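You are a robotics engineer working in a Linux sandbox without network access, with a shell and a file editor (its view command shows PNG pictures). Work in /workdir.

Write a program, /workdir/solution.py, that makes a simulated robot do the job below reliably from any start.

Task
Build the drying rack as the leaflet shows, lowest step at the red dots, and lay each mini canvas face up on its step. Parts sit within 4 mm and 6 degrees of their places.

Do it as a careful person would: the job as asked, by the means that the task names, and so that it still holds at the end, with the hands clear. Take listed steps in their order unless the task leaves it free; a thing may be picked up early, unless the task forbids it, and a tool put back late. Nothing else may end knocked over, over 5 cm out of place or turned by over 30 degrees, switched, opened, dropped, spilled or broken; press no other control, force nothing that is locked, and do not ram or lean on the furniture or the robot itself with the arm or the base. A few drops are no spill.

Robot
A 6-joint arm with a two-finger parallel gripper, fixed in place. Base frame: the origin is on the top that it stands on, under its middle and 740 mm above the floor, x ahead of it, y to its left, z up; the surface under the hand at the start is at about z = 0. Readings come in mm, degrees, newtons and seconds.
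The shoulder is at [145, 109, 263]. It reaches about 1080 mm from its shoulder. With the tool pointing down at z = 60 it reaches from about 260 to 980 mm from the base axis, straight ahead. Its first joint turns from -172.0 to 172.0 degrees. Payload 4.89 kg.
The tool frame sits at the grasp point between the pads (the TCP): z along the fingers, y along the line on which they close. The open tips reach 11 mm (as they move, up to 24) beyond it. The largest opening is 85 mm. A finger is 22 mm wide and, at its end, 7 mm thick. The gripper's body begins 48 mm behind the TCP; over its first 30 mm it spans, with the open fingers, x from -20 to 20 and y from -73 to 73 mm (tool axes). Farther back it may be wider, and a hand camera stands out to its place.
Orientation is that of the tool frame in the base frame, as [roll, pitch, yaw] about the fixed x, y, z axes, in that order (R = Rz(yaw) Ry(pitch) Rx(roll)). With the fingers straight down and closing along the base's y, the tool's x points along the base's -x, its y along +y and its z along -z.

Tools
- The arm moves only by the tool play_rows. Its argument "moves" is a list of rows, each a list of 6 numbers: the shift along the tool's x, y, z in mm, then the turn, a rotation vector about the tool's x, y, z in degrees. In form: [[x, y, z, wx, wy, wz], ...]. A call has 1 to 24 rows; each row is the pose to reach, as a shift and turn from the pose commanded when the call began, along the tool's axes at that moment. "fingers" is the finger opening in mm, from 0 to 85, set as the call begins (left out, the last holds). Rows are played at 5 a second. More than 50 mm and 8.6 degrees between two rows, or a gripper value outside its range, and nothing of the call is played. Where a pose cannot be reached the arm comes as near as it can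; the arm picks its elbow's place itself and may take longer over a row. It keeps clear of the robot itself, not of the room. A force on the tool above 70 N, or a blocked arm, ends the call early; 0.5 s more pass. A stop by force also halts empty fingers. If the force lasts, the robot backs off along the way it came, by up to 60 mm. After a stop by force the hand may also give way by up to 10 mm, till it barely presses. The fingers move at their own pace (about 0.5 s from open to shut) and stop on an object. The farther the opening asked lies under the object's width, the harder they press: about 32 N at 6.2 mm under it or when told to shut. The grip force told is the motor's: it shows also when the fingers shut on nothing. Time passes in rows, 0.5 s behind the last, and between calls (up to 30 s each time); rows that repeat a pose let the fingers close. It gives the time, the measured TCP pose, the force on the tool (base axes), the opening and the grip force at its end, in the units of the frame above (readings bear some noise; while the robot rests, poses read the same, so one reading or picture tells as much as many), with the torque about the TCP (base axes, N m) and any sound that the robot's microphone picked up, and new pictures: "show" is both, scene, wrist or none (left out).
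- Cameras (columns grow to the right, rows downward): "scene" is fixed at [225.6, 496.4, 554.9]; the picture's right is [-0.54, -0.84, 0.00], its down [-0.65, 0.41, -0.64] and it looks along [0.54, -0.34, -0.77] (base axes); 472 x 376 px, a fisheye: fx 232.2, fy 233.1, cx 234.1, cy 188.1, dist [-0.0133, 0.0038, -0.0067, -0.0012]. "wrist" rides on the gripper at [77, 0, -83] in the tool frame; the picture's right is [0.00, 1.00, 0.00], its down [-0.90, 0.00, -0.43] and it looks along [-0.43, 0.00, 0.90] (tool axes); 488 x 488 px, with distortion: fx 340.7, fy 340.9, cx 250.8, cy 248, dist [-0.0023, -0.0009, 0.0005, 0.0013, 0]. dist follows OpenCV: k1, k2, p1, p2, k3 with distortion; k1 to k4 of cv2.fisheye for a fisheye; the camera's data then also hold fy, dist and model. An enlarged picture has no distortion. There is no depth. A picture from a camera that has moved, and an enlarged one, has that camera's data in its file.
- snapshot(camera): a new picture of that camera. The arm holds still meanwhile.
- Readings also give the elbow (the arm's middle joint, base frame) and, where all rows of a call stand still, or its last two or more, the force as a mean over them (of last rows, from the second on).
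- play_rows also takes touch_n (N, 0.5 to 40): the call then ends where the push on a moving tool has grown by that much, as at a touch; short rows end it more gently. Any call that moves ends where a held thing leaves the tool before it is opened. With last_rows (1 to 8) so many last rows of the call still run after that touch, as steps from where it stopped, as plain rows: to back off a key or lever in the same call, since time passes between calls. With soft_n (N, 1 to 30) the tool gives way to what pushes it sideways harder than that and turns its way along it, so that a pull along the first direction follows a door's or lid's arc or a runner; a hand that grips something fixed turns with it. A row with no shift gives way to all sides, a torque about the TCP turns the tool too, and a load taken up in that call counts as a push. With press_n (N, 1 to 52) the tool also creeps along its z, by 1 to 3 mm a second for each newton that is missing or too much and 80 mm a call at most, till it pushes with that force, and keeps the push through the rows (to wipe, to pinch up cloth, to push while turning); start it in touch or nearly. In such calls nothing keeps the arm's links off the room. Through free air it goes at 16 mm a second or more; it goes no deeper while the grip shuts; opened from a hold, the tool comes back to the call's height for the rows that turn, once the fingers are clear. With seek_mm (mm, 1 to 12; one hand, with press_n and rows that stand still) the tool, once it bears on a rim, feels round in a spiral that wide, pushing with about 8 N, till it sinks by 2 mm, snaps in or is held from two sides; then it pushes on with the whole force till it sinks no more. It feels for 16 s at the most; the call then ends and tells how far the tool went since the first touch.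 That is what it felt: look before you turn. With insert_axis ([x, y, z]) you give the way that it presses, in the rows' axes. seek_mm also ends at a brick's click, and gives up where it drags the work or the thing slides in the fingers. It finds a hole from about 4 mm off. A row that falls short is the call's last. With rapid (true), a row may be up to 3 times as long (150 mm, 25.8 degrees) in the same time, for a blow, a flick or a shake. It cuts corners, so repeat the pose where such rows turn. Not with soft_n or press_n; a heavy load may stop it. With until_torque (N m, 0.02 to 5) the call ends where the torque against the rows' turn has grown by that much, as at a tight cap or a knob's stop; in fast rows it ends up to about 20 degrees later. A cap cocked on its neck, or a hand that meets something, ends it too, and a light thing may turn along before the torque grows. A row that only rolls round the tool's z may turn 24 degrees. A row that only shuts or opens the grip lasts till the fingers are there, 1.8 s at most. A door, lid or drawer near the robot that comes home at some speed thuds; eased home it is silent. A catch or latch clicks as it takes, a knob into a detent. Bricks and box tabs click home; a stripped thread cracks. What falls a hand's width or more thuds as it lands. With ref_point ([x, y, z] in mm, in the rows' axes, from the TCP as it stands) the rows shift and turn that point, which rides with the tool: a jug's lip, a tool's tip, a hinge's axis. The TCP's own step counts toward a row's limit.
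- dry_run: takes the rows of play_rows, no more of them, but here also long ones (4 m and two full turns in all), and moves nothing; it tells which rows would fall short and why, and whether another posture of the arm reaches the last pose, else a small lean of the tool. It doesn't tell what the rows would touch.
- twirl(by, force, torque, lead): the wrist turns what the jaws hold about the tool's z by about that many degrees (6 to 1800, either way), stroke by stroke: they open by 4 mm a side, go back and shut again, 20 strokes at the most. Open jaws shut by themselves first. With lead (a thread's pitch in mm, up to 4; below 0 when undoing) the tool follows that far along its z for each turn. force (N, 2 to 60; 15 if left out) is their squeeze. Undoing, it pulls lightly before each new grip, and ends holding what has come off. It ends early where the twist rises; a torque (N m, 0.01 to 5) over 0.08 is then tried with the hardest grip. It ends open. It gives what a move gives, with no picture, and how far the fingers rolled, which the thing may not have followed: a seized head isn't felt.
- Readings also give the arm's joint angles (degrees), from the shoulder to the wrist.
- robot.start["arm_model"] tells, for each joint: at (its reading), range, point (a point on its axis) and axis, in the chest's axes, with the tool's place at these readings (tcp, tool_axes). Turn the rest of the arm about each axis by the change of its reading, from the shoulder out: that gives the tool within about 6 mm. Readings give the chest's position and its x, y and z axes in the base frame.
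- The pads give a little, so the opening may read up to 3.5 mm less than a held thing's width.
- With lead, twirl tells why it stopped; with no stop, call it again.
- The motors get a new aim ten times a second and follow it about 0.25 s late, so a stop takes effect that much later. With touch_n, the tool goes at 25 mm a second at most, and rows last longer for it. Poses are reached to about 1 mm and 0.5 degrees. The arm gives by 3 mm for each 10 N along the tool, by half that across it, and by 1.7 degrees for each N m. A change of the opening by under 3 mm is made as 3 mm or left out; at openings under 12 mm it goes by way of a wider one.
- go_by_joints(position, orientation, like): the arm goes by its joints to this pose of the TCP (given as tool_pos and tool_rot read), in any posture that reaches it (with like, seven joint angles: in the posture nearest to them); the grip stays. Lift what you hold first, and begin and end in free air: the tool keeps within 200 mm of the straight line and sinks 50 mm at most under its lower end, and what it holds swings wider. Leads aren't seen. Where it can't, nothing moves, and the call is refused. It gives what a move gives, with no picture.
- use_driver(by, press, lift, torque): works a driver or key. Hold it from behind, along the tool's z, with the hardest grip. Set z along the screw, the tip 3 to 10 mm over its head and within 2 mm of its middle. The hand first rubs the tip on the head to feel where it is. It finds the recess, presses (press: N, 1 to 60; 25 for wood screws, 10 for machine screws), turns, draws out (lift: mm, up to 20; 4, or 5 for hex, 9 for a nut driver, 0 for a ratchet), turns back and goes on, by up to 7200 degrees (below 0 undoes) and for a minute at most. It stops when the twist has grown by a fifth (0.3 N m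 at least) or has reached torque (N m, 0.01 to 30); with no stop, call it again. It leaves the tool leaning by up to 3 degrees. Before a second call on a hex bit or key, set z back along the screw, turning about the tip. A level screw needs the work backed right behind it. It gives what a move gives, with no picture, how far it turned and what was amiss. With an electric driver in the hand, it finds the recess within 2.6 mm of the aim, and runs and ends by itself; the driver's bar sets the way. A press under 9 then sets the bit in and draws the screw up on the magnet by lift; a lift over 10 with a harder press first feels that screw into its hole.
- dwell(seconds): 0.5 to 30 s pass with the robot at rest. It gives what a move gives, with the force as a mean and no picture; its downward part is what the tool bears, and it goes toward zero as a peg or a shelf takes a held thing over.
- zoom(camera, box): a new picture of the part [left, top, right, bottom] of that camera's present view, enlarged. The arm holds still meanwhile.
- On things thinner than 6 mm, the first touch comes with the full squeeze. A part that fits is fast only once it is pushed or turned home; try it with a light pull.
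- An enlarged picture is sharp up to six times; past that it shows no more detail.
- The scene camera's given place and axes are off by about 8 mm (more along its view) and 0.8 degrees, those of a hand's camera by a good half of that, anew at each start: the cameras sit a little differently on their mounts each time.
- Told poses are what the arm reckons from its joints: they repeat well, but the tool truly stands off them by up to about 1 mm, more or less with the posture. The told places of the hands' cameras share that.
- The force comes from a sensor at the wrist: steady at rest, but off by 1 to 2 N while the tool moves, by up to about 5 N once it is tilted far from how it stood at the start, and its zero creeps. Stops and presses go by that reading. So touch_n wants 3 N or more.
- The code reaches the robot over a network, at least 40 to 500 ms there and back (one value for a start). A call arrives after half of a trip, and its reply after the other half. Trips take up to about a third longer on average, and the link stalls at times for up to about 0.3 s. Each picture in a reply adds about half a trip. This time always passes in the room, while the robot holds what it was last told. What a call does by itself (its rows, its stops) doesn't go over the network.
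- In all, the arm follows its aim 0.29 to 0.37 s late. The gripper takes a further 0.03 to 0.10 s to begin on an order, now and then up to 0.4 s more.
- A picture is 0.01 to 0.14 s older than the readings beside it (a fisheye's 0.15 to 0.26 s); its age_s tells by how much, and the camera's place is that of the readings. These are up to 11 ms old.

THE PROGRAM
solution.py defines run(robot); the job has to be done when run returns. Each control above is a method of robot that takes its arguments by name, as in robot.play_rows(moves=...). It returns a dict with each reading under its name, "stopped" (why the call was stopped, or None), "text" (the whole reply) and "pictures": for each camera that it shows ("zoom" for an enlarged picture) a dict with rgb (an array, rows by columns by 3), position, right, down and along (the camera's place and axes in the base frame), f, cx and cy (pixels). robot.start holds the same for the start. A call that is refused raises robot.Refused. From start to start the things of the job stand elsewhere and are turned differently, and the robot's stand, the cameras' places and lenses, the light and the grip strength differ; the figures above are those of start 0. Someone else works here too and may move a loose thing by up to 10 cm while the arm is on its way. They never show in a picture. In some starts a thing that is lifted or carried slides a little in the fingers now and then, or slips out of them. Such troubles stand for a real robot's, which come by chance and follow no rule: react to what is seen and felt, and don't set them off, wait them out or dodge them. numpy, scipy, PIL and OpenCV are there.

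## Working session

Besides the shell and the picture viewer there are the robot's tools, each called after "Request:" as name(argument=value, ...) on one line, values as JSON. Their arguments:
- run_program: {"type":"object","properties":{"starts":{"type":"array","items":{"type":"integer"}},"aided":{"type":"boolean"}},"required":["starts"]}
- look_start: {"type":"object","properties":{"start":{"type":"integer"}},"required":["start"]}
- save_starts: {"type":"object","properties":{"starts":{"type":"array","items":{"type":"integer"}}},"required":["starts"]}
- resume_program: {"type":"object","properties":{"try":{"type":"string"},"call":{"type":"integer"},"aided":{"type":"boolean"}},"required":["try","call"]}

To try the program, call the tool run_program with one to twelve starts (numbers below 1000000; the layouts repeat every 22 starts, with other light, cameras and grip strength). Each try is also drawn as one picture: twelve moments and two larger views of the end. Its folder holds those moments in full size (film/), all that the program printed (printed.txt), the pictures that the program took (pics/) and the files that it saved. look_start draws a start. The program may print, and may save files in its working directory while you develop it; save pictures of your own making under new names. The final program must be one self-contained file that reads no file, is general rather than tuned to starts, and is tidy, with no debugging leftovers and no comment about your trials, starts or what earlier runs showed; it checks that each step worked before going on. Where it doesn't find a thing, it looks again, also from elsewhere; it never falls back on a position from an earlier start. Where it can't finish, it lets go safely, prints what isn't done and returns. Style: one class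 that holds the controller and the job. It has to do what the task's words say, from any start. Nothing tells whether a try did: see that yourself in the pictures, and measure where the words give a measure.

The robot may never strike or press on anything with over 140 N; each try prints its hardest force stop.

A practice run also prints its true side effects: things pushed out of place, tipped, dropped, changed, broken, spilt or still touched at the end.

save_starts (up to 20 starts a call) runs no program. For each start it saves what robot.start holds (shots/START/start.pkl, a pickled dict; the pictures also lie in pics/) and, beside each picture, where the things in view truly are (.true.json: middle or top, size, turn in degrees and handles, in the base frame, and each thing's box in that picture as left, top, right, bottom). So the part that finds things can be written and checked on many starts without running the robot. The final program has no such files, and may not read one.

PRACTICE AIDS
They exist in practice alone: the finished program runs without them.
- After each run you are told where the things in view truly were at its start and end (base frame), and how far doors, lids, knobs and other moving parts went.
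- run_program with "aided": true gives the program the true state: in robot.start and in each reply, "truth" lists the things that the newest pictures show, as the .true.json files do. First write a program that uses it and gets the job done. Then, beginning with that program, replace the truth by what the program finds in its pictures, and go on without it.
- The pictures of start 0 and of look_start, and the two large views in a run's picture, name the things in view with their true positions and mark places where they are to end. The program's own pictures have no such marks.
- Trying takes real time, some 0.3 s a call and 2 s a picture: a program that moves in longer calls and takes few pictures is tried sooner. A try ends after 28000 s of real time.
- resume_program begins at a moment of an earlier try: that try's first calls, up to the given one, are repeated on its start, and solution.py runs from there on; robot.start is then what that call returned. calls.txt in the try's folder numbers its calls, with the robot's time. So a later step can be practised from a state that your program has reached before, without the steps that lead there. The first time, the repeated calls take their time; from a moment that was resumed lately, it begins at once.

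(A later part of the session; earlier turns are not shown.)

```bash
cd /workdir && cat dev/p1_geom.py dev/p2_parts.py
```

```text
"""Builds the drying rack from the leaflet and lays the three mini canvases on it.

Poses are 4x4 matrices in the robot's base frame, in millimetres; angles are in degrees.
The rack's frame lies on the table under the middle of the oak base, with x pointing away
from the red dots and y to the left.
"""
from contextlib import suppress
from itertools import islice, product
from operator import itemgetter
from types import SimpleNamespace

import cv2
import numpy as np
from numpy.linalg import inv, norm
from scipy.ndimage import gaussian_filter1d
from scipy.optimize import least_squares
from scipy.spatial.transform import Rotation


# ---------------------------------------------------------------- rigid motions

def shift(x=0.0, y=0.0, z=0.0):
    pose = np.eye(4)
    pose[:3, 3] = x, y, z
    return pose


def twist(steps):
    """Poses from rows of a shift and a rotation vector."""
    steps = np.asarray(steps, float)
    poses = np.zeros(steps.shape[:-1] + (4, 4))
    poses[..., :3, :3] = Rotation.from_rotvec(steps[..., 3:], degrees=True).as_matrix()
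    poses[..., :3, 3] = steps[..., :3]
    poses[..., 3, 3] = 1
    return poses


def untwist(poses):
    turns = Rotation.from_matrix(poses[..., :3, :3]).as_rotvec(degrees=True)
    return np.concatenate([poses[..., :3, 3], turns], -1)


def turn(axis, degrees):
    return twist(np.eye(6)[3 + "xyz".index(axis)] * degrees)


def apply(poses, points):
    return np.asarray(points, float) @ np.swapaxes(poses[..., :3, :3], -1, -2) + poses[..., None, :3, 3]


def unit(vectors):
    return vectors / np.maximum(norm(vectors, axis=-1, keepdims=True), 1e-9)


def dot(a, b):
    return (a * b).sum(-1)


def apart(a, b):
    """Distance and angle between two poses."""
    step = untwist(inv(a) @ b)
    return norm(step[:3]), norm(step[3:])


def heading(pose):
    return np.degrees(np.arctan2(pose[1, 0], pose[0, 0]))


def eased(rows):
    """Fractions of a move that starts and ends gently, in a little more than so many rows."""
    count = int(np.ceil(rows)) + 2
    sizes = np.minimum(np.minimum(np.arange(1, count + 1), np.arange(count, 0, -1)), 2.5)
    return np.cumsum(sizes) / sizes.sum()


def line(start, end, step=34.0):
    move = untwist(inv(start) @ end)
    return start @ twist(np.outer(eased(max(norm(move[:3]) / step, norm(move[3:]) / 6)), move))


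def to_segment(points, a, b):
    along = np.clip(dot(points - a, b - a) / np.maximum(dot(b - a, b - a), 1e-9), 0, 1)
    return norm(points - a - along[..., None] * (b - a), axis=-1)


def to_box(points, box):
    """Signed distance to a box given as x0, x1, y0, y1, z0, z1."""
    out = np.maximum(np.subtract(box[0::2], points), np.subtract(points, box[1::2]))
    return norm(np.maximum(out, 0), axis=-1) + np.minimum(out.max(-1), 0)


def to_things(points, things):
    """Signed distance to the nearest of some things."""
    distance = np.full(points.shape[:-1], np.inf)
    for thing in things:
        local = apply(inv(thing.pose), points)
        distance = np.min([distance, *(to_box(local, box) for box in thing.kind.bulk)], 0)
    return distance


# ---------------------------------------------------------------- the arm and its hand

DOWN = np.diag([-1.0, 1.0, -1.0, 1.0])
UP = np.array([0.0, 0.0, 1.0])
UPPER_ARM, FOREARM, SHOULDER_OFFSET, WRIST_OFFSET, WRIST_LINK, TOOL_LENGTH = 425, 392, 138, 134, 100, 242
POLE, LEAST_PAN = np.array([-70.0, -157.0]), -110
PLINTH, PLATE = (-130, 150, -200, 131, 0, 100), (-130, 151, -216, 131, 68, 98)


def tip_reach(gap):
    """How far the finger tips stand beyond the TCP at this opening."""
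    return np.sqrt(57 ** 2 - (gap / 2 - 5.5) ** 2) - 33


def hand_spheres(gap, closed):
    """Centres (tool frame) and radii of spheres that cover the hand as it shuts from one opening to another."""
    half, tip = gap / 2, tip_reach(closed)
    spheres = [(80, 0, -96, 36), (52, 0, -125, 25)]
    spheres += [(0, 0, z, radius) for z, radius in ((-118, 44), (-150, 48), (-195, 52), (-242, 68))]
    for x, side in product((-1, 0, 1), (-1, 1)):
        spheres += [(10 * x, side * (half + y), tip - back, 1) for y, back in product((1, 6.5), (1, 10, 20))]
        spheres += [(6 * x, side * (half + 9), tip - 28, 6), (6 * x, side * (half + 16), tip - 47, 11),
                    (6 * x, side * max(half + 21, 52), -62, 13)]
        spheres += [(12 * x, side * y, z, 9) for y, z in product((0, 16, 32), (-57, -74))]
    spheres = np.array(spheres, float)
    return spheres[:, :3], spheres[:, 3]


def posture(poses, hub, load=()):
    """For tool poses: the margin of the arm and of held points to the robot itself and to the
    joints' ends, and points along the forearm and the wrist."""
    x, y, z = (poses[..., :3, k] for k in range(3))
    wrist = poses[..., :3, 3] - TOOL_LENGTH * z - hub
    radius = np.hypot(wrist[..., 0], wrist[..., 1])
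    pan = np.arctan2(wrist[..., 1], wrist[..., 0]) - np.arcsin(WRIST_OFFSET / np.maximum(radius, WRIST_OFFSET))
    out = np.stack([np.cos(pan), np.sin(pan), 0 * pan], -1)
    left = np.cross(UP, out)
    link = unit(np.cross(z, left))
    inner = wrist - WRIST_LINK * link
    span = np.hypot(dot(inner, out), inner[..., 2]) + 1e-6
    lift = np.arctan2(dot(inner, out), inner[..., 2]) - np.arccos(
        np.clip((UPPER_ARM ** 2 + span ** 2 - FOREARM ** 2) / (2 * UPPER_ARM * span), -1, 1))
    roll = np.degrees(np.arctan2(dot(y, link), -dot(x, link)))
    shoulder = hub + SHOULDER_OFFSET * left
    rise = UPPER_ARM * (np.sin(lift)[..., None] * out + np.cos(lift)[..., None] * UP)
    inner, elbow = hub + inner, hub + rise
    forearm_end = inner - WRIST_OFFSET * left
    margins = [to_segment(inner, shoulder, shoulder + rise) - 138, UPPER_ARM + FOREARM - 12 - span,
               radius - WRIST_OFFSET - 20, 4 * (175 - abs(roll)), 400 * (0.98 - abs(dot(z, left))),
               6 * (np.degrees(pan) - LEAST_PAN)]
    for a, b, size in ((shoulder, shoulder + rise, 85), (shoulder + rise, elbow, 75), (elbow, forearm_end, 72)):
        margins.append(to_segment(POLE, a[..., :2], b[..., :2]) - size)
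    margins += [to_box(point, PLATE) - 70 for point in (inner, forearm_end)]
    points = apply(poses, [(77, 0, -95), (0, 40, -60), (0, -40, -60), (0, 0, -150), (0, 0, -240), (0, 0, 0), *load])
    sizes = np.array([111, 120, 120, 155, 155, 100] + [92] * len(load))
    for a, b in ((shoulder, shoulder + rise), (hub, shoulder), (hub, hub * [1, 1, 0.4])):
        margins.append((to_segment(points, a[..., None, :], b[..., None, :]) - sizes).min(-1))
    margins.append((to_box(points[..., :6, :], PLINTH) - (sizes[:6] - 70)).min(-1))
    links = [inner, (inner + forearm_end) / 2] + [forearm_end + share * (elbow - forearm_end) for share in (0, 0.2, 0.4, 0.6)]
    return np.min(margins, 0), np.stack(links, -2)


def about_hub(pose, hub):
    """Azimuth, radius and height of a pose about the first joint's axis."""
    x, y = pose[:2, 3] - hub[:2]
    return np.array([np.degrees(np.arctan2(y, x)), np.hypot(x, y), pose[2, 3]])


def moved_to(poses, places, hub):
    """The poses, unturned, at other azimuths, radii and heights."""
    azimuth, radius, height = np.moveaxis(places, -1, 0)
    poses = np.array(poses)
    poses[..., :3, 3] = np.stack([hub[0] + radius * np.cos(np.radians(azimuth)),
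                                  hub[1] + radius * np.sin(np.radians(azimuth)), height], -1)
    return poses


def sweep(start, end, hub, long_way=False):
    """Poses that swing the tool round the first joint; what it holds level at both ends stays level."""
    _, _, z, w = Rotation.from_matrix(end[:3, :3] @ start[:3, :3].T).as_quat(canonical=True)
    yaw = 2 * np.degrees(np.arctan2(z, w))
    yaw -= 360 * np.sign(yaw) * long_way
    tilt = untwist(inv(turn("z", yaw) @ start) @ end) * [0, 0, 0, 1, 1, 1]
    first, last = about_hub(start, hub), about_hub(end, hub)
    length = np.hypot(np.radians(last[0] - first[0]) * max(first[1], last[1]), norm((last - first)[1:]))
    rows = max(length / 30, (abs(yaw) + norm(tilt)) / 6)
    if rows < 1e-3:
        return end[None]
    shares = eased(rows)[:, None]
    turned = twist(shares * [0, 0, 0, 0, 0, yaw]) @ start @ twist(shares * tilt)
    return moved_to(turned, first + shares * (last - first), hub)


def bent(path, shortfall, random):
    """A path with the same ends, bent bit by bit so as to lessen the shortfall of room along it."""
    halves = path[:-1] @ twist(untwist(inv(path[:-1]) @ path[1:]) / 2)
    path = np.insert(path, np.arange(1, len(path)), halves, 0)
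    rows, lack, failures = np.arange(len(path)), shortfall(path), 0
    for _ in range(500):
        if lack.max() < 0.5 or failures > 80:
            break
        middle = random.choice(rows, p=lack / lack.sum())
        bump = np.clip(1 - abs(rows - middle) / random.uniform(4, 24), 0, np.minimum(rows, rows[::-1]) / 4)
        trial = path @ twist(np.outer(bump, random.normal(0, (14, 14, 14, 2, 2, 2))))
        steps = untwist(inv(trial[:-1]) @ trial[1:])
        failures += 1
        if norm(steps[:, :3], axis=1).max() < 36 and norm(steps[:, 3:], axis=1).max() < 7:
            trial_lack = shortfall(trial)
            if norm(trial_lack) < norm(lack):
                path, lack, failures = trial, trial_lack, 0
    return path


# ---------------------------------------------------------------- the parts
# Each kind of thing has edges to fit, boxes that hide what lies behind them, a bulk that must not be
# hit, colour marks to search for, and the colours that it shows, that of its underside last.
# A part that is carried also has:
#   grips    the ways to hold it
#   twins    cost and pose of the equally good ways to lie in its place; gauge: the points by which that is judged
#   flips    cost and pose of the ways to lie with the same outline; tells: the marks that tell them apart
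#   rests    poses in which it can be set down on the table for a new grip
#   heights  where its origin may be while it waits; play: how far it may be off once placed
#   hover, lift, entry  how far above it the hand looks, how far it is raised, where the slow descent begins
#   slack, drop  how far it may slide in the fingers, and how far above its place it may be let go

BASE_TOP, GROOVE_FLOOR, GROOVE_OFFSET, NOTCH_OFFSET = 29, 13, 88, 16
STEPS = ((-72, 68), (0, 98), (72, 128))
RAIL_RINGS = ((81, 5.85), (82, 3.9), (94, 3.9), (95, 5.85), (99, 5.85), (100, 4.7))


def pieces(corners, length=12.0, closed=True):
    """A chain of corners cut into short straight pieces."""
    corners = np.array(corners, float)
    cut = []
    for a, b in list(zip(corners, np.roll(corners, -1, 0)))[:None if closed else -1]:
        stops = np.linspace(a, b, int(np.ceil(norm(b - a) / length)) + 1)
        cut += zip(stops, stops[1:])
    return cut


def rectangle(x, y, z, length):
    return pieces([(-x, -y, z), (x, -y, z), (x, y, z), (-x, y, z)], length)


def border(x, y, z):
    return np.mean(rectangle(x, y, z, 20), 1)


def patch(xs, ys, z):
    return np.array(list(product(xs, ys, [z])), float)


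def spaced(end, count):
    return np.linspace(-end, end, count)


def grip(cost, frame, lean, gaps, overlap, skew=0):
    """A grip with the pads at a frame's origin and the tips by the overlap beyond; the gaps are those of the
    open and of the shut fingers. A skewed grip turns the part as it shuts."""
    tool = turn("y", lean) @ DOWN @ shift(z=overlap - tip_reach(gaps[1]))
    return SimpleNamespace(cost=cost, gaps=gaps, hold=frame @ tool, take=frame @ turn("z", skew) @ tool)


def dip(lean):
    """How far a leaning finger's corner hangs under the middle of its tip."""
    return 11 * abs(np.sin(np.radians(lean)))


def low_grip(cost, frame, lean, gaps, depth, skew=0):
    """A grip in which the fingers' lowest corners reach a depth under a frame's origin."""
    return grip(cost, frame @ shift(z=dip(lean) - depth * (1 - np.cos(np.radians(lean)))), lean, gaps, depth, skew)


def fixed_edges(edges):
    edges = np.array(edges, float)
    return lambda _eye: edges


def tray_edges():
    knob = [(10 * np.cos(a), 10 * np.sin(a), 30) for a in np.arange(14) * np.pi / 7]
    edges = 2 * pieces(knob)
    for sign, z in product((-1, 1), (0, 8.5)):
        edges += pieces([(-92, 75.8 * sign, z), (92, 75.8 * sign, z)], 16, False)
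        edges += pieces([(99.8 * sign, -68, z), (99.8 * sign, 68, z)], 16, False)
    return edges


def side_edges():
    notch = [(-6.1, 0), (-4.6, 1.5), (-4.6, 8), (4.6, 8), (4.6, 1.5), (6.1, 0)]
    step = [(-36, 0), *((end * NOTCH_OFFSET + x, depth) for end in (-1, 1) for x, depth in notch), (36, 0)]
    top = [(middle + x, height - depth) for middle, height in STEPS for x, depth in step]
    edges = [((x, -4.5, z), (x, 4.5, z)) for x, z in top]
    for y in (-4.5, 4.5):
        outline = pieces([(x, y, z) for x, z in [(-108, 0), *top, (108, 0)]], 16)
        edges += [(a, b) for a, b in outline if norm(b - a) > 6]
    return edges


def rail_edges(eye):
    """Outlines and shoulders of a rail, which depend on where it is seen from."""
    x, radius, share = np.moveaxis(RAIL_PIECES, -1, 0)
    angle = np.arctan2(eye[2], eye[1]) + share * np.arccos(radius / max(norm(eye[1:]), 7))
    return np.stack([x, radius * np.cos(angle), radius * np.sin(angle)], -1)


def rail_pieces():
    """A rail's edges as place along it, radius, and share of the way from its near side to its outline."""
    edges = []
    for end, share in product((-1, 1), (-1, 1)):
        outline = [(end * x, radius, share) for x, radius in ((0, 5.85), (72, 5.85), *RAIL_RINGS)]
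        edges += pieces(outline[:2], 12, False) + pieces(outline[1:], 3.1, False)
        edges += [((end * x, radius, 0), (end * x, radius, 0.6 * share)) for x, radius in RAIL_RINGS]
    return np.array(edges, float)


RAIL_PIECES = rail_pieces()

BASE = SimpleNamespace(
    shows=("walnut",),
    edges=fixed_edges(rectangle(125, 110, BASE_TOP, 16)),
    boxes=[(-125, 125, -110, 110, 0, BASE_TOP)],
    bulk=[(-125, 125, -110, 110, 0, BASE_TOP), (-115, -103, -74, 74, 0, 35), (103, 115, -74, 74, 0, 35)],
    marks=[(0.6, "wood", patch(spaced(90, 5), spaced(70, 4), 29)), (0.4, "wood", border(119, 104, 29)),
           (-0.6, "wood", border(137, 122, 29)), (0.2, "walnut", patch(spaced(90, 6), (-88, 88), 29)),
           (-0.2, "walnut", patch(spaced(90, 6), (-72, 72), 29)), (0.3, "red", patch([-109], (-12, 0, 12), 35))])

MAST = (-104, -60, -189, -145, 98, 1500)
STAND = SimpleNamespace(shows=("white", "violet"), boxes=[PLATE], bulk=[PLATE, MAST])

LEAFLET_SHEET = shift(-51) @ turn("y", 29.6)
LEAFLET = SimpleNamespace(
    shows=("white", "walnut", "green", "magenta", "violet"),
    edges=fixed_edges(pieces([(0, -210, 0), (0, 210, 0), (0, 210, 305), (0, -210, 305)], 20)),
    boxes=[(0, 4, -211, 211, 0, 307)],
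    bulk=[(-4, 8, -216, 216, 0, 312)],
    marks=[(weight, "white", patch([0.568 * z - 51], ys, z)) for z in (90, 10, 170, 255)
           for weight, ys in ((0.25, spaced(203, 12)), (-0.15, (-226, -218, 218, 226)))]
    + [(-0.3, "white", patch([-60], spaced(190, 12), 0))])

TRAY = SimpleNamespace(
    name="tray", shows=("white",), hover=30, lift=45, slack=8, entry=12, drop=2, heights=(0,),
    play=(12, 12, 0, 0, 0, 6),
    edges=fixed_edges(tray_edges()),
    boxes=[(-100, 100, -76, 76, 0, 8.5), (-7, 7, -7, 7, 0, 30)],
    bulk=[(-100, 100, -76, 76, 0, 3), (-10, 10, -10, 10, 0, 30)],
    marks=[(0.2, "black", patch(spaced(4, 2), spaced(4, 2), 20)), (0.4, "white", patch(spaced(75, 6), spaced(50, 4), 5)),
           (0.4, "white", border(95, 71, 5)), (-0.7, "white", border(107, 83, 5))],
    grips=[grip(abs(lean) + 10 * (spin % 180 > 0), shift(z=19 + dip(lean) / 3) @ turn("z", spin), lean, (42, 22), 11)
           for lean in (0, 10, -10, 17, -17, 24, -24, 32, -32) for spin in range(0, 360, 45)],
    twins=[(0, turn("z", spin)) for spin in (0, 180)], gauge=patch((-60, 60), [0], 0),
    rests=[np.eye(4)], flips=[(0, turn("z", spin)) for spin in (0, 180)], tells=[])

SIDE = SimpleNamespace(
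    name="side", shows=("white",), hover=50, lift=50, slack=10, entry=22, drop=13, heights=(8,),
    play=(8, 1.5, 9, 3, 5, 0.5),
    edges=fixed_edges(side_edges()),
    boxes=[(x - 36, 108, -4.5, 4.5, 0, z - 8) for x, z in STEPS]
    + [(x + a, x + b, -4.5, 4.5, 0, z - 0.6) for x, z in STEPS for a, b in ((-36, -21), (-11, 11), (21, 36))],
    bulk=[(x - 36, x + 36, -4.5, 4.5, 0, z) for x, z in STEPS],
    marks=[(weight, "bright", patch(x + np.array([-31, -26, -6, 0, 6, 26, 31]), ys, z))
           for x, z in (STEPS[1], STEPS[0], STEPS[2]) for weight, ys in ((1 / 3, [0]), (-0.25, (-11, 11)))]
    + [(-0.1, "bright", patch((1.6 * x, 1.66 * x), [0], z)) for x, z in STEPS[::2]],
    grips=[grip(abs(lean) + abs(x - 12) + (z - 77) + spin / 30, shift(x, 0, z) @ turn("z", spin), lean, (22, 9), 19)
           for lean in (0, 6, -6, 12, -12, 18, -18, 25, -25) for x in (10, 3, -4) for z in (77, 87) for spin in (0, 180)]
    + [low_grip(250 + abs(abs(lean) - 40) + 20 * (lean < 0),
                shift(72, 0, 112) @ turn("x", face) @ turn("z", spin), lean, (85, 72), 3.5)
       for face, spin, lean in product((90, -90), (90, -90), (0, 15, -15, 30, -30, 40, -40, 50, -50, 60))],
    twins=[(0, np.eye(4))], gauge=patch((-60, 60), [0], 0),
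    rests=[shift(z=4.5) @ turn("x", face) @ shift(z=-60) for face in (90, -90)],
    flips=[(0, np.eye(4))], tells=[])

RAIL = SimpleNamespace(
    name="rail", shows=("walnut",), hover=19, lift=35, slack=4, entry=13, drop=1.5, heights=(14, 6),
    play=(8, 8, 8, 0, 5, 4),
    edges=rail_edges,
    boxes=[(-100, 100, -3.5, 3.5, -3.5, 3.5)],
    bulk=[(-100, 100, -5.9, 5.9, -5.9, 5.9)],
    marks=[(0.6, "walnut", patch(spaced(76, 12), (-2, 2), 0)), (-0.6, "walnut", patch(spaced(76, 12), (-12, 12), 0)),
           (0.4, "wood", patch((-96, -88, -78, 78, 88, 96), [0], 0)),
           (-0.4, "wood", np.vstack([patch((-107, 107), spaced(3, 3), 0), patch((-90, 90), (-12, 12), 0)]))],
    grips=[grip(3 * abs(lean) + abs(x + 12) + 2 * abs(roll),
                turn("z", spin) @ turn("x", roll) @ shift(x, 0, dip(lean) / 2), lean, (25, 11.7), 4.5)
           for lean in (0, 15, -15) for x in (-12, -34, 30) for roll in (0, 20, -20) for spin in (0, 180)],
    twins=[(abs(roll), turn("z", spin) @ turn("x", roll))
           for roll in (0, 10, -10, 18, -18, 25, -25, 30, -30, 36, -36) for spin in (0, 180)],
    gauge=patch((-60, 60), [0], 0), rests=[shift(z=6)], tells=[],
    flips=[(0, turn("z", spin) @ turn("x", roll)) for spin in (0, 180) for roll in range(0, 360, 4)])


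def canvas(colour):
    """A mini canvas; its dark end lies along x."""
    return SimpleNamespace(
        name=f"{colour} canvas", shows=(colour, "white"), hover=25, lift=35, slack=6, entry=10, drop=4,
        heights=(8.5,), play=(12, 10, 0, 0, 0, 6),
        edges=fixed_edges(rectangle(75.85, 25.35, 7.2, 13) + rectangle(76, 25.4, -8.2, 18)
                          + [((x, y, -8.5), (x, y, 8.5)) for x, y in product((-76, 76), (-25.5, 25.5))]),
        boxes=[(-76, 76, -25.5, 25.5, -8.5, 7.4)],
        bulk=[(-76, 76, -25.5, 25.5, -8.5, 8.5)],
        marks=[(1.0, colour, patch(np.linspace(-70, 45, 9), spaced(19, 3), 8.5)), (-0.8, colour, border(81, 32, 8.5)),
               (0.15, "black", patch((68, 72), spaced(19, 3), 8.5))],
        grips=[low_grip(abs(lean) + abs(x) * 0.6, shift(x) @ turn("z", spin), lean, (61, 50.8), 6.5)
               for lean in (0, 12, -12, 20, -20, 26, -26, 33, 40, 48, 56, 64) for x in spaced(60, 9) for spin in (0, 180)]
        + [low_grip(cost + abs(x) / 3, turn("x", roll) @ turn("z", spin) @ shift(x), lean, gaps, depth)
           for cost, rolls, gaps, depth in ((80, [180], (61, 50.8), 6.5), (160, (0, 180), (61, 50.8), 0),
                                            (80, (90, -90), (28, 17), 0), (120, (90, -90), (28, 17), -12))
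           for roll, spin, x, lean in product(rolls, (0, 180), (-55, -30, 0, 30, 55), (0, 20, -20, 35, 48))]
        + [low_grip(200 + lean + abs(skew), turn("z", spin) @ shift(58), lean, (85, 50.8), 6.5, skew)
           for spin, lean, skew in product((0, 180), (30, 46, 52, 58), (15, -15, 26, -26, 34, -34))],
        twins=[(0, np.eye(4))], gauge=patch((-60, 60), [0], 8),
        rests=[shift(z=8.5), shift(z=76) @ turn("y", 90), shift(z=76) @ turn("y", -90)],
        flips=[(0, np.eye(4)), (0.1, turn("z", 180)), (0.1, turn("x", 180)), (0.1, turn("y", 180))],
        tells=[(1, colour, patch(spaced(45, 7), spaced(12, 3), 8.6)), (-1, colour, patch(spaced(45, 7), spaced(12, 3), -8.6))]
        + [(-end, colour, patch(end * np.array([64, 68, 72]), spaced(19, 5), 8.6)) for end in (-1, 1)])


CANVASES = [canvas(colour) for colour in ("green", "magenta", "violet")]


def leaflet_steps():
    """The leaflet's steps in order: a kind of part, its place in the rack's frame, and the steps that cover it."""
    rails = [(RAIL, shift(x + end * NOTCH_OFFSET, 0, GROOVE_FLOOR + z - 4) @ turn("z", 90), [9 + k])
             for k, (x, z) in enumerate(STEPS) for end in (-1, 1)]
    sides = [(SIDE, shift(0, end * GROOVE_OFFSET, GROOVE_FLOOR), range(3, 9)) for end in (-1, 1)]
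    canvases = [(kind, shift(x, 0, GROOVE_FLOOR + z + 10.4) @ turn("z", 90), []) for kind, (x, z) in zip(CANVASES, STEPS)]
    return [SimpleNamespace(kind=kind, place=place, covers=covers, thing=None, home=None, tries=0)
            for kind, place, covers in [(TRAY, shift(z=BASE_TOP), range(3, 9)), *sides, *rails, *canvases]]
```

```bash
cd /workdir && cat dev/p3_vision.py dev/p4_search.py
```

```text
# ---------------------------------------------------------------- pictures

def camera_pose(picture):
    pose = shift(*picture["position"])
    axes = np.array([picture["right"], picture["down"], picture["along"]]).T
    pose[:3, :3] = Rotation.from_matrix(axes).as_matrix()
    return pose


def make_view(picture, tool, mount, gap):
    """A picture of the hand's camera with its lens, its place and the pixels that the fingers leave free."""
    view = SimpleNamespace(
        rgb=np.asarray(picture["rgb"], np.float32), tool=tool, camera=tool @ mount, dist=picture.get("dist"),
        focal=np.array([picture["f"], picture.get("fy", picture["f"])]),
        centre=np.array([picture["cx"], picture["cy"]]))
    free = np.zeros(view.rgb.shape[:2], np.uint8)
    free[2:-2, 2:-2] = 1
    half, tip = gap / 2, tip_reach(gap)
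    pad = [(12, half - 0.3, tip + 1.5), (12, half + 8.5, tip + 1.5), (12, half - 0.3, tip - 42), (14, half + 16, tip - 32)]
    links = [(16, half + 3, tip - 36), (16, half + 22, tip - 33), (20, 6, -72), (18, half + 40, tip - 50), (20, 75, -70)]
    for corners, side in product((pad, links), (-1, 1)):
        corners = np.concatenate([np.multiply(corners, [x, side, 1]) for x in (-1, 1)])
        pixels = project(view, apply(tool, corners))
        cv2.fillConvexPoly(free, cv2.convexHull(pixels.astype(np.int32)), 0)
    view.free = free.astype(np.float32)
    return view


def project(view, points):
    local = (points - view.camera[:3, 3]) @ view.camera[:3, :3]
    x, y = (np.clip(local[..., k] / np.maximum(local[..., 2], 1), -3, 3) for k in (0, 1))
    if view.dist is not None:
        k1, k2, p1, p2 = view.dist[:4]
        square = np.minimum(x * x + y * y, 2)
        gain = 1 + k1 * square + k2 * square ** 2
        x, y = (x * gain + 2 * p1 * x * y + p2 * (square + 2 * x * x),
                y * gain + 2 * p2 * x * y + p1 * (square + 2 * y * y))
    return np.where(local[..., 2:] > 1, np.stack([x, y], -1) * view.focal + view.centre, -1e4)


def sample(image, pixels):
    """An image's values at any array of pixel places; zero outside it."""
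    flat = pixels.reshape(-1, 2).astype(np.float32)
    grid = np.resize(flat, (len(flat) // 1024 + 1, 1024, 2))
    values = cv2.remap(image, grid, None, cv2.INTER_LINEAR)
    return values.reshape((-1,) + image.shape[2:])[:len(flat)].reshape(pixels.shape[:-1] + image.shape[2:])


def first_hit(points, eye, solids):
    """At what share of the way from the eye to each point a solid, given as a pose and a box, comes first."""
    shares = np.full(len(points), np.inf)
    for pose, box in solids:
        start, ends = apply(inv(pose), [eye]), apply(inv(pose), points)
        ray = ends - start + 1e-9
        low, high = (np.add(box[0::2], 0.3) - start) / ray, (np.add(box[1::2], -0.3) - start) / ray
        enters, leaves = np.maximum(np.minimum(low, high).max(1), 0), np.maximum(low, high).min(1)
        shares = np.where(enters < leaves, np.minimum(shares, enters), shares)
    return shares


def hidden(points, eye, solids):
    return first_hit(points, eye, solids) < 1


# ---------------------------------------------------------------- fitting a shape's edges to pictures

def probe(view, shape, pose, frame, spread, solids):
    """For each visible piece of a shape's edges: how it moves across itself in the picture when
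    the shape moves in the given frame, and the offsets and strengths of the colour steps near it."""
    eye = view.camera[:3, 3]
    local = shape.edges(apply(inv(pose), [eye])[0])
    middles = apply(pose, local.mean(1))
    ends, pixels = project(view, apply(pose, local)), project(view, middles)
    along = ends[:, 1] - ends[:, 0]
    seen = (sample(view.free, pixels) > 0.9) & (norm(along, axis=1) > 1.5)
    seen &= ~hidden(middles, eye, [*solids, *((pose, box) for box in shape.boxes)])
    local, middles, pixels, along = local[seen], middles[seen], pixels[seen], along[seen]
    normals = unit(along[:, ::-1] * [1, -1])
    nudged = apply(frame @ twist(0.05 * np.eye(6)) @ inv(frame), middles)
    slopes = dot(project(view, nudged) - pixels, normals).T / 0.05
    reach = int(np.clip(np.max(norm(slopes * spread, axis=1), initial=0) + 7, 8, 70))
    across = np.arange(-reach, reach + 0.1, 0.5)
    places = (pixels[:, None, None] + across[:, None, None] * normals[:, None, None]
              + np.linspace(-0.42, 0.42, 9)[:, None] * along[:, None, None])
    profile = sample(view.rgb, places).mean(2)
    steps = norm(gaussian_filter1d(profile, 1.5, axis=1, order=1), axis=-1)
    steps /= gaussian_filter1d(profile.mean(-1), 8, axis=1) + 30
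    before, here, after = steps[:, :-2], steps[:, 1:-1], steps[:, 2:]
    peaks = (here > before) & (here >= after) & (sample(view.free, places[:, 1:-1, 4]) > 0.9)
    strengths = np.where(peaks, here / (here + 0.04), 0)
    offsets = across[1:-1] + 0.25 * np.clip((after - before) / np.maximum(2 * here - before - after, 1e-9), -1, 1)
    best = np.argsort(-strengths, axis=1)[:, :10]
    return SimpleNamespace(points=local.mean(1), pixels=pixels, normals=normals, slopes=slopes,
                           offsets=np.take_along_axis(offsets, best, 1),
                           strengths=np.take_along_axis(strengths, best, 1))


def match(found, moved, width):
    """The offset of the step that best explains each piece, and how well it does."""
    agreement = found.strengths * np.exp(-0.5 * ((found.offsets - moved[:, None]) / width) ** 2)
    return np.take_along_axis(found.offsets, agreement.argmax(1)[:, None], 1)[:, 0], agreement.max(1)


def best_step(found, spread, pull, random):
    """The motion within the spread that lays most pieces on colour steps, by a narrowing random search."""
    grid = np.arange(-72, 72.1, 0.5)
    rows = np.arange(len(found.slopes))
    steps = np.vstack([np.zeros(6), random.uniform(-1, 1, (4000, 6)) * spread])
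    scale = np.maximum(np.sqrt((found.slopes ** 2).mean(0)), 1e-3)
    widest = np.clip(np.max(scale * spread) / 7, 1.2, 5)
    for width in np.geomspace(widest, 0.9, 5):
        table = (found.strengths[:, None] * np.exp(
            -0.5 * ((found.offsets[:, None] - grid[:, None]) / width) ** 2)).max(-1)
        cells = np.clip(np.rint((steps @ found.slopes.T + 72) * 2), 0, len(grid) - 1).astype(int)
        scores = table[rows, cells].mean(1) - pull(steps)
        leaders = steps[np.argsort(-scores)[:40]]
        jitter = random.normal(size=(30, 40, 6)) * np.minimum(0.6 * width / scale, 0.3 * spread)
        steps = np.vstack([leaders, (leaders + jitter).reshape(-1, 6)])
    return leaders[0]


def fit(views, shape, guess, spread, solids=(), frame=None):
    """The pose near a guess at which a shape's edges lie on those in the views, and the share that do.
    The spread tells how far it may be from the guess along and about the axes of the frame."""
    frame = guess if frame is None else frame
    spread, random = np.maximum(spread, 1e-3), np.random.default_rng(0)

    def pose_at(total):
        return frame @ twist(total) @ inv(frame) @ guess

    def pull(totals):
        return 0.015 * ((totals / spread) ** 2).sum(-1)

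    def refine(total, share):
        probes = [probe(view, shape, pose_at(total), frame @ twist(total), share * spread, solids) for view in views]
        found = SimpleNamespace(**{key: np.concatenate([vars(one)[key] for one in probes]) for key in vars(probes[0])})
        if len(found.slopes) < 8:
            return total, 0.0
        step = best_step(found, share * spread, lambda steps: pull(total + steps), random) if share else np.zeros(6)
        for width in (1.5, 1.1, 0.9, 0.9):
            offsets, weights = match(found, found.slopes @ step, width)
            weighted = found.slopes.T * weights
            step = np.linalg.solve(weighted @ found.slopes + np.diag(4 / spread ** 2),
                                   weighted @ offsets - 4 * total / spread ** 2)
        return untwist(twist(total) @ twist(step)), match(found, found.slopes @ step, 0.9)[1].mean()

    total = refine(refine(np.zeros(6), 1)[0], 0.35)[0]
    lengthwise = np.r_[(inv(frame) @ pose_at(total))[:3, 0], 0, 0, 0]
    reach = min(norm(lengthwise * spread), 6)
    trials = [refine(total + lengthwise * x, 0) for x in (0, *np.arange(-reach, reach + 0.1, 0.75))]
    total, quality = refine(max(trials, key=lambda trial: trial[1] - pull(trial[0]))[0], 0)
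    return pose_at(total), quality


def refit(views, shape, guess, usual, unusual, solids=(), frame=None):
    """Like fit within the usual spread, unless a pose within the unusual one is clearly better."""
    near, far = (fit(views, shape, guess, spread, solids, frame) for spread in (usual, unusual))
    return far if far[1] > near[1] + 0.07 else near


def calibrate(views, mount, rack):
    """The camera's true place on the hand and the rack's pose, from views of the base out of several postures."""
    poses = [fit([view], BASE, rack, (16, 16, 8, 0.5, 0.5, 4))[0] for view in views]
    values = np.zeros(12)
    expected = np.array([6, 6, 6, 0.6, 0.6, 0.6, 20, 20, 3, 0.05, 0.05, 5])

    def misses(values, probes):
        for view in views:
            view.camera = view.tool @ mount @ twist(values[:6])
        pose = rack @ twist(values[6:])
        return np.concatenate([weights * (dot(project(view, apply(pose, found.points)) - found.pixels, found.normals) - offsets)
                               for view, (found, offsets, weights) in zip(views, probes)])

    for _ in range(3):
        probes = [probe(view, BASE, pose, pose, 0, ()) for view, pose in zip(views, poses)]
        probes = [(found, *match(found, np.zeros(len(found.slopes)), 1.2)) for found in probes]
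        values = least_squares(lambda v: np.r_[misses(v, probes), 0.3 * v / expected], values,
                               loss="soft_l1", f_scale=0.3).x
        poses = [rack @ twist(values[6:])] * len(views)
    misses(values, probes)
    return mount @ twist(values[:6]), poses[0], np.mean([weights.mean() for _, _, weights in probes])


# ---------------------------------------------------------------- finding things by their colours

CELL = 3.0
CORNER = np.array([-480.0, -1080.0])
CELLS = np.stack(np.meshgrid(np.arange(530), np.arange(720), indexing="ij"), -1)


def ramp(values, none, full):
    return np.clip((values - none) / (full - none), 0, 1)


def chroma(rgb):
    logs = np.log(cv2.GaussianBlur(rgb, (0, 0), 0.7) + 6)
    return logs[..., 0] - logs[..., 1], logs[..., 1] - logs[..., 2]


def colour_cast(views):
    """How much yellower than usual the red table top looks."""
    red, yellow = np.concatenate([np.reshape(chroma(view.rgb), (2, -1)) for view in views], 1)
    table = (red > 0.4) & (yellow > -0.1) & (yellow < 0.6 * red)
    return np.median(yellow[table]) - 0.19 if table.any() else 0.0


def colours(view, cast):
    """For each colour that matters, how surely each pixel has it."""
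    red, yellow = chroma(view.rgb)
    red, yellow = red - 0.06, yellow - 0.09 - cast
    hue, strength, light = np.degrees(np.arctan2(yellow, red)), np.hypot(red, yellow), view.rgb.mean(-1)

    def hues(low, high, least):
        return ramp(hue, low - 4, low + 4) * ramp(hue, high + 4, high - 4) * ramp(strength, 0.75 * least, 1.25 * least)

    contrast = np.log((light + 10) / (cv2.GaussianBlur(light, (0, 0), view.focal[0] / 40) + 10))
    wood, white = hues(25, 80, 0.16), ramp(strength, 0.24, 0.14) * ramp(light, 50, 100)
    maps = dict(red=hues(-12, 23, 0.2), wood=wood, walnut=wood * ramp(contrast, 0.1, -0.2),
                white=white, bright=white * ramp(contrast, 0, 0.3), black=ramp(contrast, -0.1, -0.6),
                green=ramp(red, -0.3, -0.6), magenta=hues(-58, -20, 0.4), violet=hues(-115, -60, 0.25))
    return {name: values.astype(np.float32) for name, values in maps.items()}


def uncovered(view, solids):
    """The pixels that show neither the fingers nor one of the solids."""
    mask = view.free.copy()
    for pose, box in solids:
        corners = project(view, apply(pose, list(product(box[0:2], box[2:4], box[4:6]))))
        if corners.min() > -5e3:
            cv2.fillConvexPoly(mask, cv2.convexHull(corners.astype(np.int32)), 0)
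    return mask


def top_map(views, masks, colour, height):
    """A colour's share on a level plane, cell by cell, as all the views see it."""
    total, weight = np.zeros((2,) + CELLS.shape[:2], np.float32)
    for view, mask in zip(views, masks):
        points = np.c_[view.camera[:2, 3] + 100 * np.array(list(product((-1, 1), (-1, 1)))), [height] * 4]
        points[:, :2] += view.camera[:2, 2] * (height - view.camera[2, 3]) / view.camera[2, 2]
        to_pixels = cv2.getPerspectiveTransform(
            ((points[:, :2] - CORNER) / CELL)[:, ::-1].astype(np.float32), project(view, points).astype(np.float32))
        layers = cv2.warpPerspective(np.dstack([view.colours[colour] * mask, mask]), to_pixels, total.shape[::-1],
                                     flags=cv2.INTER_LINEAR | cv2.WARP_INVERSE_MAP)
        offsets = CELLS * CELL + CORNER - view.camera[:2, 3]
        nearness = (offsets @ view.camera[:2, 2] + (height - view.camera[2, 3]) * view.camera[2, 2] > 0) / (
            1 + (norm(offsets, axis=-1) / 300) ** 4)
        total += layers[..., 0] * nearness
        weight += layers[..., 1] * nearness
    return total / np.maximum(weight, 1e-3)


def table_top(views):
    """The convex outline of the red table top and, cell by cell, the distance to what is not bare table."""
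    table = top_map(views, [view.free for view in views], "red", 0) > 0.6
    table = cv2.morphologyEx(table.astype(np.uint8), cv2.MORPH_OPEN, np.ones((7, 7), np.uint8))
    _, labels, sizes, _ = cv2.connectedComponentsWithStats(table)
    places = CELLS[(table > 0) & (sizes[labels, cv2.CC_STAT_AREA] > 600)] * CELL + CORNER
    hull = cv2.convexHull(np.vstack([places, [(0, 0), (1, 0), (0, 1)]]).astype(np.float32))
    bare = cv2.distanceTransform(cv2.morphologyEx(table, cv2.MORPH_CLOSE, np.ones((7, 7), np.uint8)), cv2.DIST_L2, 5)
    return cv2.approxPolyDP(hull, 8, True)[:, 0].astype(float), CELL * bare


def inside(outline, points):
    """How far points lie within a convex outline that runs anticlockwise."""
    inward = unit(np.roll(outline, -1, 0) - outline)[:, ::-1] * [-1, 1]
    return (points[..., :2] @ inward.T - dot(outline, inward)).min(-1)


def share(views, colour, points, solids=(), unseen=0.0):
    """How much of a colour the views show at those of the points that they can see."""
    total, weight = unseen, 1.0
    for view in views:
        pixels = project(view, points)
        seen = sample(view.free, pixels) * ~hidden(points, view.camera[:3, 3], solids)
        total += seen @ sample(view.colours[colour], pixels)
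        weight += seen.sum()
    return total / weight


def search(views, marks, height, outline, solids=(), count=1, stride=1):
    """The best level poses, with their scores, for a thing told by marks: each a weight, a colour and points.
    The first mark must hold near the thing's origin."""
    masks = [uncovered(view, solids) for view in views]
    maps = {key: top_map(views, masks, *key) for key in {(colour, height + points[0, 2]) for _, colour, points in marks}}
    likely = cv2.blur(maps[marks[0][1], height + marks[0][2][0, 2]], (3, 3))[::stride, ::stride] > 0.25
    cells = CELLS[::stride, ::stride][likely]
    cells = cells[inside(outline, cells * CELL + CORNER) > 0]
    angles = np.arange(-180, 180, 3.0)
    scores = np.zeros((len(cells), len(angles)), np.float32)
    starts = cells @ [CELLS.shape[1], 1]
    for weight, colour, points in marks:
        values = maps[colour, height + points[0, 2]].ravel()
        for k, angle in enumerate(angles):
            offsets = np.rint(apply(turn("z", angle), points)[:, :2] / CELL).astype(int) @ [CELLS.shape[1], 1]
            scores[:, k] += weight * values.take(starts[:, None] + offsets, mode="clip").mean(1)
    found = []
    while len(found) < count and scores.size and scores.max() > 0:
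        cell, k = np.unravel_index(scores.argmax(), scores.shape)
        found.append((shift(*(cells[cell] * CELL + CORNER), height) @ turn("z", angles[k]), float(scores[cell, k])))
        local = apply(inv(found[-1][0]), np.c_[cells * CELL + CORNER, np.zeros(len(cells))])
        scores[np.all(abs(local[:, :2]) < abs(np.vstack([mark[2] for mark in marks])[:, :2]).max(0) + 8, axis=1)] = 0
    return found


def skin(kind):
    """Points on a part's faces and their outward normals, each as long as the area that it stands for."""
    points, normals = [], []
    for box, axis, end in product(kind.bulk, range(3), (0, 1)):
        low, size = np.array(box[0::2]), np.subtract(box[1::2], box[0::2])
        shares = [(np.arange(count) + 0.5) / count for count in np.ceil(size / 15)]
        shares[axis] = [end]
        face = low + size * list(product(*shares))
        points += list(face)
        normals += [np.eye(3)[axis] * (2 * end - 1) * size.prod() / size[axis] / len(face)] * len(face)
    return np.array(points), np.array(normals)


def evidence(view, kind, things):
    """For every other pixel of a view: its ray, how far that runs to the table or a known thing, and how it
    speaks for or against the top and the underside of an unknown part of the kind."""
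    rows, columns = np.indices(view.free.shape)[:, ::2, ::2]
    rays = np.dstack([(np.dstack([columns, rows]) - view.centre) / view.focal, np.ones(rows.shape)])
    rays, eye = unit(rays.reshape(-1, 3)) @ view.camera[:3, :3].T, view.camera[:3, 3]
    depths = [first_hit(eye + rays, eye, [(thing.pose, box) for box in thing.kind.bulk]) for thing in things]
    depths = np.reshape(depths + [eye[2] / np.maximum(-rays[:, 2], 0.05)], (-1,) + rows.shape)
    layers = [depths.min(0)]
    for colour in kind.shows[0], kind.shows[-1]:
        known = np.uint8([colour in thing.kind.shows for thing in things] + [False])[depths.argmin(0)]
        votes = 2 * ramp(cv2.GaussianBlur(view.colours[colour], (0, 0), 2.5), 0.1, 0.6)[::2, ::2] - 1
        votes = np.where(cv2.dilate(known, np.ones((3, 3), np.uint8)), np.minimum(votes, 0), votes)
        layers.append(cv2.GaussianBlur(votes * view.free[::2, ::2], (0, 0), 1.5))
    return SimpleNamespace(view=view, rays=rays, layers=np.dstack(layers).astype(np.float32))


def votes_under(clues, points, normals, poses):
    """For poses of a skin: the votes of the pixels that it covers in all views, the most they could be,
    and how near it comes to what lies behind it."""
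    places, facing = apply(poses, points), normals @ np.swapaxes(poses[:, :3, :3], 1, 2)
    total, most, gap = 0, 0, np.inf
    for clue in clues:
        to_eye = clue.view.camera[:3, 3] - places
        distance = norm(to_eye, axis=-1)
        depth, top, under = np.moveaxis(sample(clue.layers, project(clue.view, places) / 2), -1, 0)
        areas = np.maximum(dot(facing, to_eye), 0) / distance ** 3
        total += (areas * np.where(normals[:, 2] < 0, under, top) * (distance < depth + 4)).sum(1)
        most += areas.sum(1)
        gap = np.minimum(gap, abs(depth - distance).min(1))
    return total, most, gap


def cover(clues, kind, poses):
    """How well poses of a part's middle fill a patch of its colour that ends with it, and the most they could.
    Poses in the air or in the table count less."""
    points, normals = skin(kind)
    points = points - points.mean(0)
    scale = 1 + 24 / np.ptp(points, axis=0)
    total, most, gap = votes_under(clues, points, normals, poses)
    wider, widest, _ = votes_under(clues, points * scale, normals * scale.prod() / scale, poses)
    apart_from_rest = ramp((wider - total) / (widest - most), 0.7, -0.5)
    rests = ramp(gap, 70, 20) * ramp(apply(poses, points)[..., 2].min(1), -40, 0)
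    return np.minimum(total, total * apart_from_rest * rests), most


def hunt(clues, kind, outline, distinct):
    """Likely poses of a part that may lie anyhow, best first and distinct by so many millimetres."""
    random = np.random.default_rng(0)
    points, seeds = skin(kind)[0], []
    for clue in clues:
        depth, top, under = clue.layers.reshape(-1, 3).T
        places = clue.view.camera[:3, 3] + clue.rays * (depth - 160 * random.random(len(depth)) ** 2)[:, None]
        seeds += list(places[(np.maximum(top, under) > 0.5) & (inside(outline, places) > 0)])
    if not seeds:
        return []
    turns = np.c_[90 * random.integers(4, size=12000) + random.normal(0, 15, 12000),
                  random.normal(0, 15, 12000) + random.choice([0, 0, 0, 90], 12000), random.uniform(0, 360, 12000)]
    poses = twist(np.c_[random.choice(seeds, 12000), Rotation.from_euler("xyz", turns, True).as_rotvec(True)])
    scores = np.concatenate([cover(clues, kind, some)[0] for some in np.split(poses, 6)])
    for keep, size in zip(np.geomspace(200, 24, 16).astype(int), np.geomspace(14, 1, 16)):
        steps = random.normal(0, size, (keep, 24, 6)) * (random.random((keep, 24, 6)) < 0.6) * (np.arange(24) > 0)[:, None]
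        families = poses[np.argsort(-scores)[:keep], None] @ twist(steps.reshape(-1, 6)).reshape(keep, 24, 4, 4)
        trials = cover(clues, kind, families.reshape(-1, 4, 4))[0].reshape(keep, 24)
        poses, scores = families[np.arange(keep), trials.argmax(1)], trials.max(1)
    found = []
    for pose in poses[np.argsort(-scores)] @ shift(*-points.mean(0)):
        twins = np.reshape([other @ flip for other in found for _, flip in kind.flips], (-1, 4, 4))
        if plausible(clues, kind, pose) and (norm(apply(pose - twins, points), axis=-1).max(-1) > distinct).all():
            found.append(pose)
    return found


def plausible(clues, kind, pose):
    total, most = cover(clues, kind, pose[None] @ shift(*skin(kind)[0].mean(0)))
    return total[0] > 0.06 * most[0]


def free_fit(views, kind, guess, things):
    """Like fit, for a part that may lie at any slant. It is begun afresh several times; level poses
    count a little more, and poses that cut into other things less."""
    points, random = skin(kind)[0], np.random.default_rng(0)
    middle, solids = shift(*points.mean(0)), [(thing.pose, box) for thing in things for box in thing.kind.boxes]

    def settle(frame, spread):
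        pose, quality = fit(views, kind, frame @ inv(middle), spread, solids, shift(*frame[:3, 3]))
        depth = -to_things(apply(pose, points), things).min()
        return pose, quality + 0.04 * (abs(pose[2, :3]).max() > 0.9995) - 0.02 * max(depth - 2.5, 0)

    frame = guess @ middle
    steepest = frame[:3, abs(frame[2, :3]).argmax()]
    level = frame.copy()
    level[:3, :3] = Rotation.align_vectors([UP * np.sign(steepest[2])], [steepest])[0].as_matrix() @ frame[:3, :3]
    tried = [settle(level @ shift(x), (6, 6, 8, 0, 0, 4)) for x in (-4, 4)]
    tried += [settle(frame @ turn("x", roll), (6, 6, 6, 5, 5, 5)) for roll in (0, 14, -14)]
    for size in (4, 4, 3, 2):
        frame = max(tried, key=itemgetter(1))[0] @ middle
        tried.append(settle(frame @ twist(random.normal(0, size, 6)), (6, 6, 6, 5, 5, 5)))
    return max(tried, key=itemgetter(1))
```

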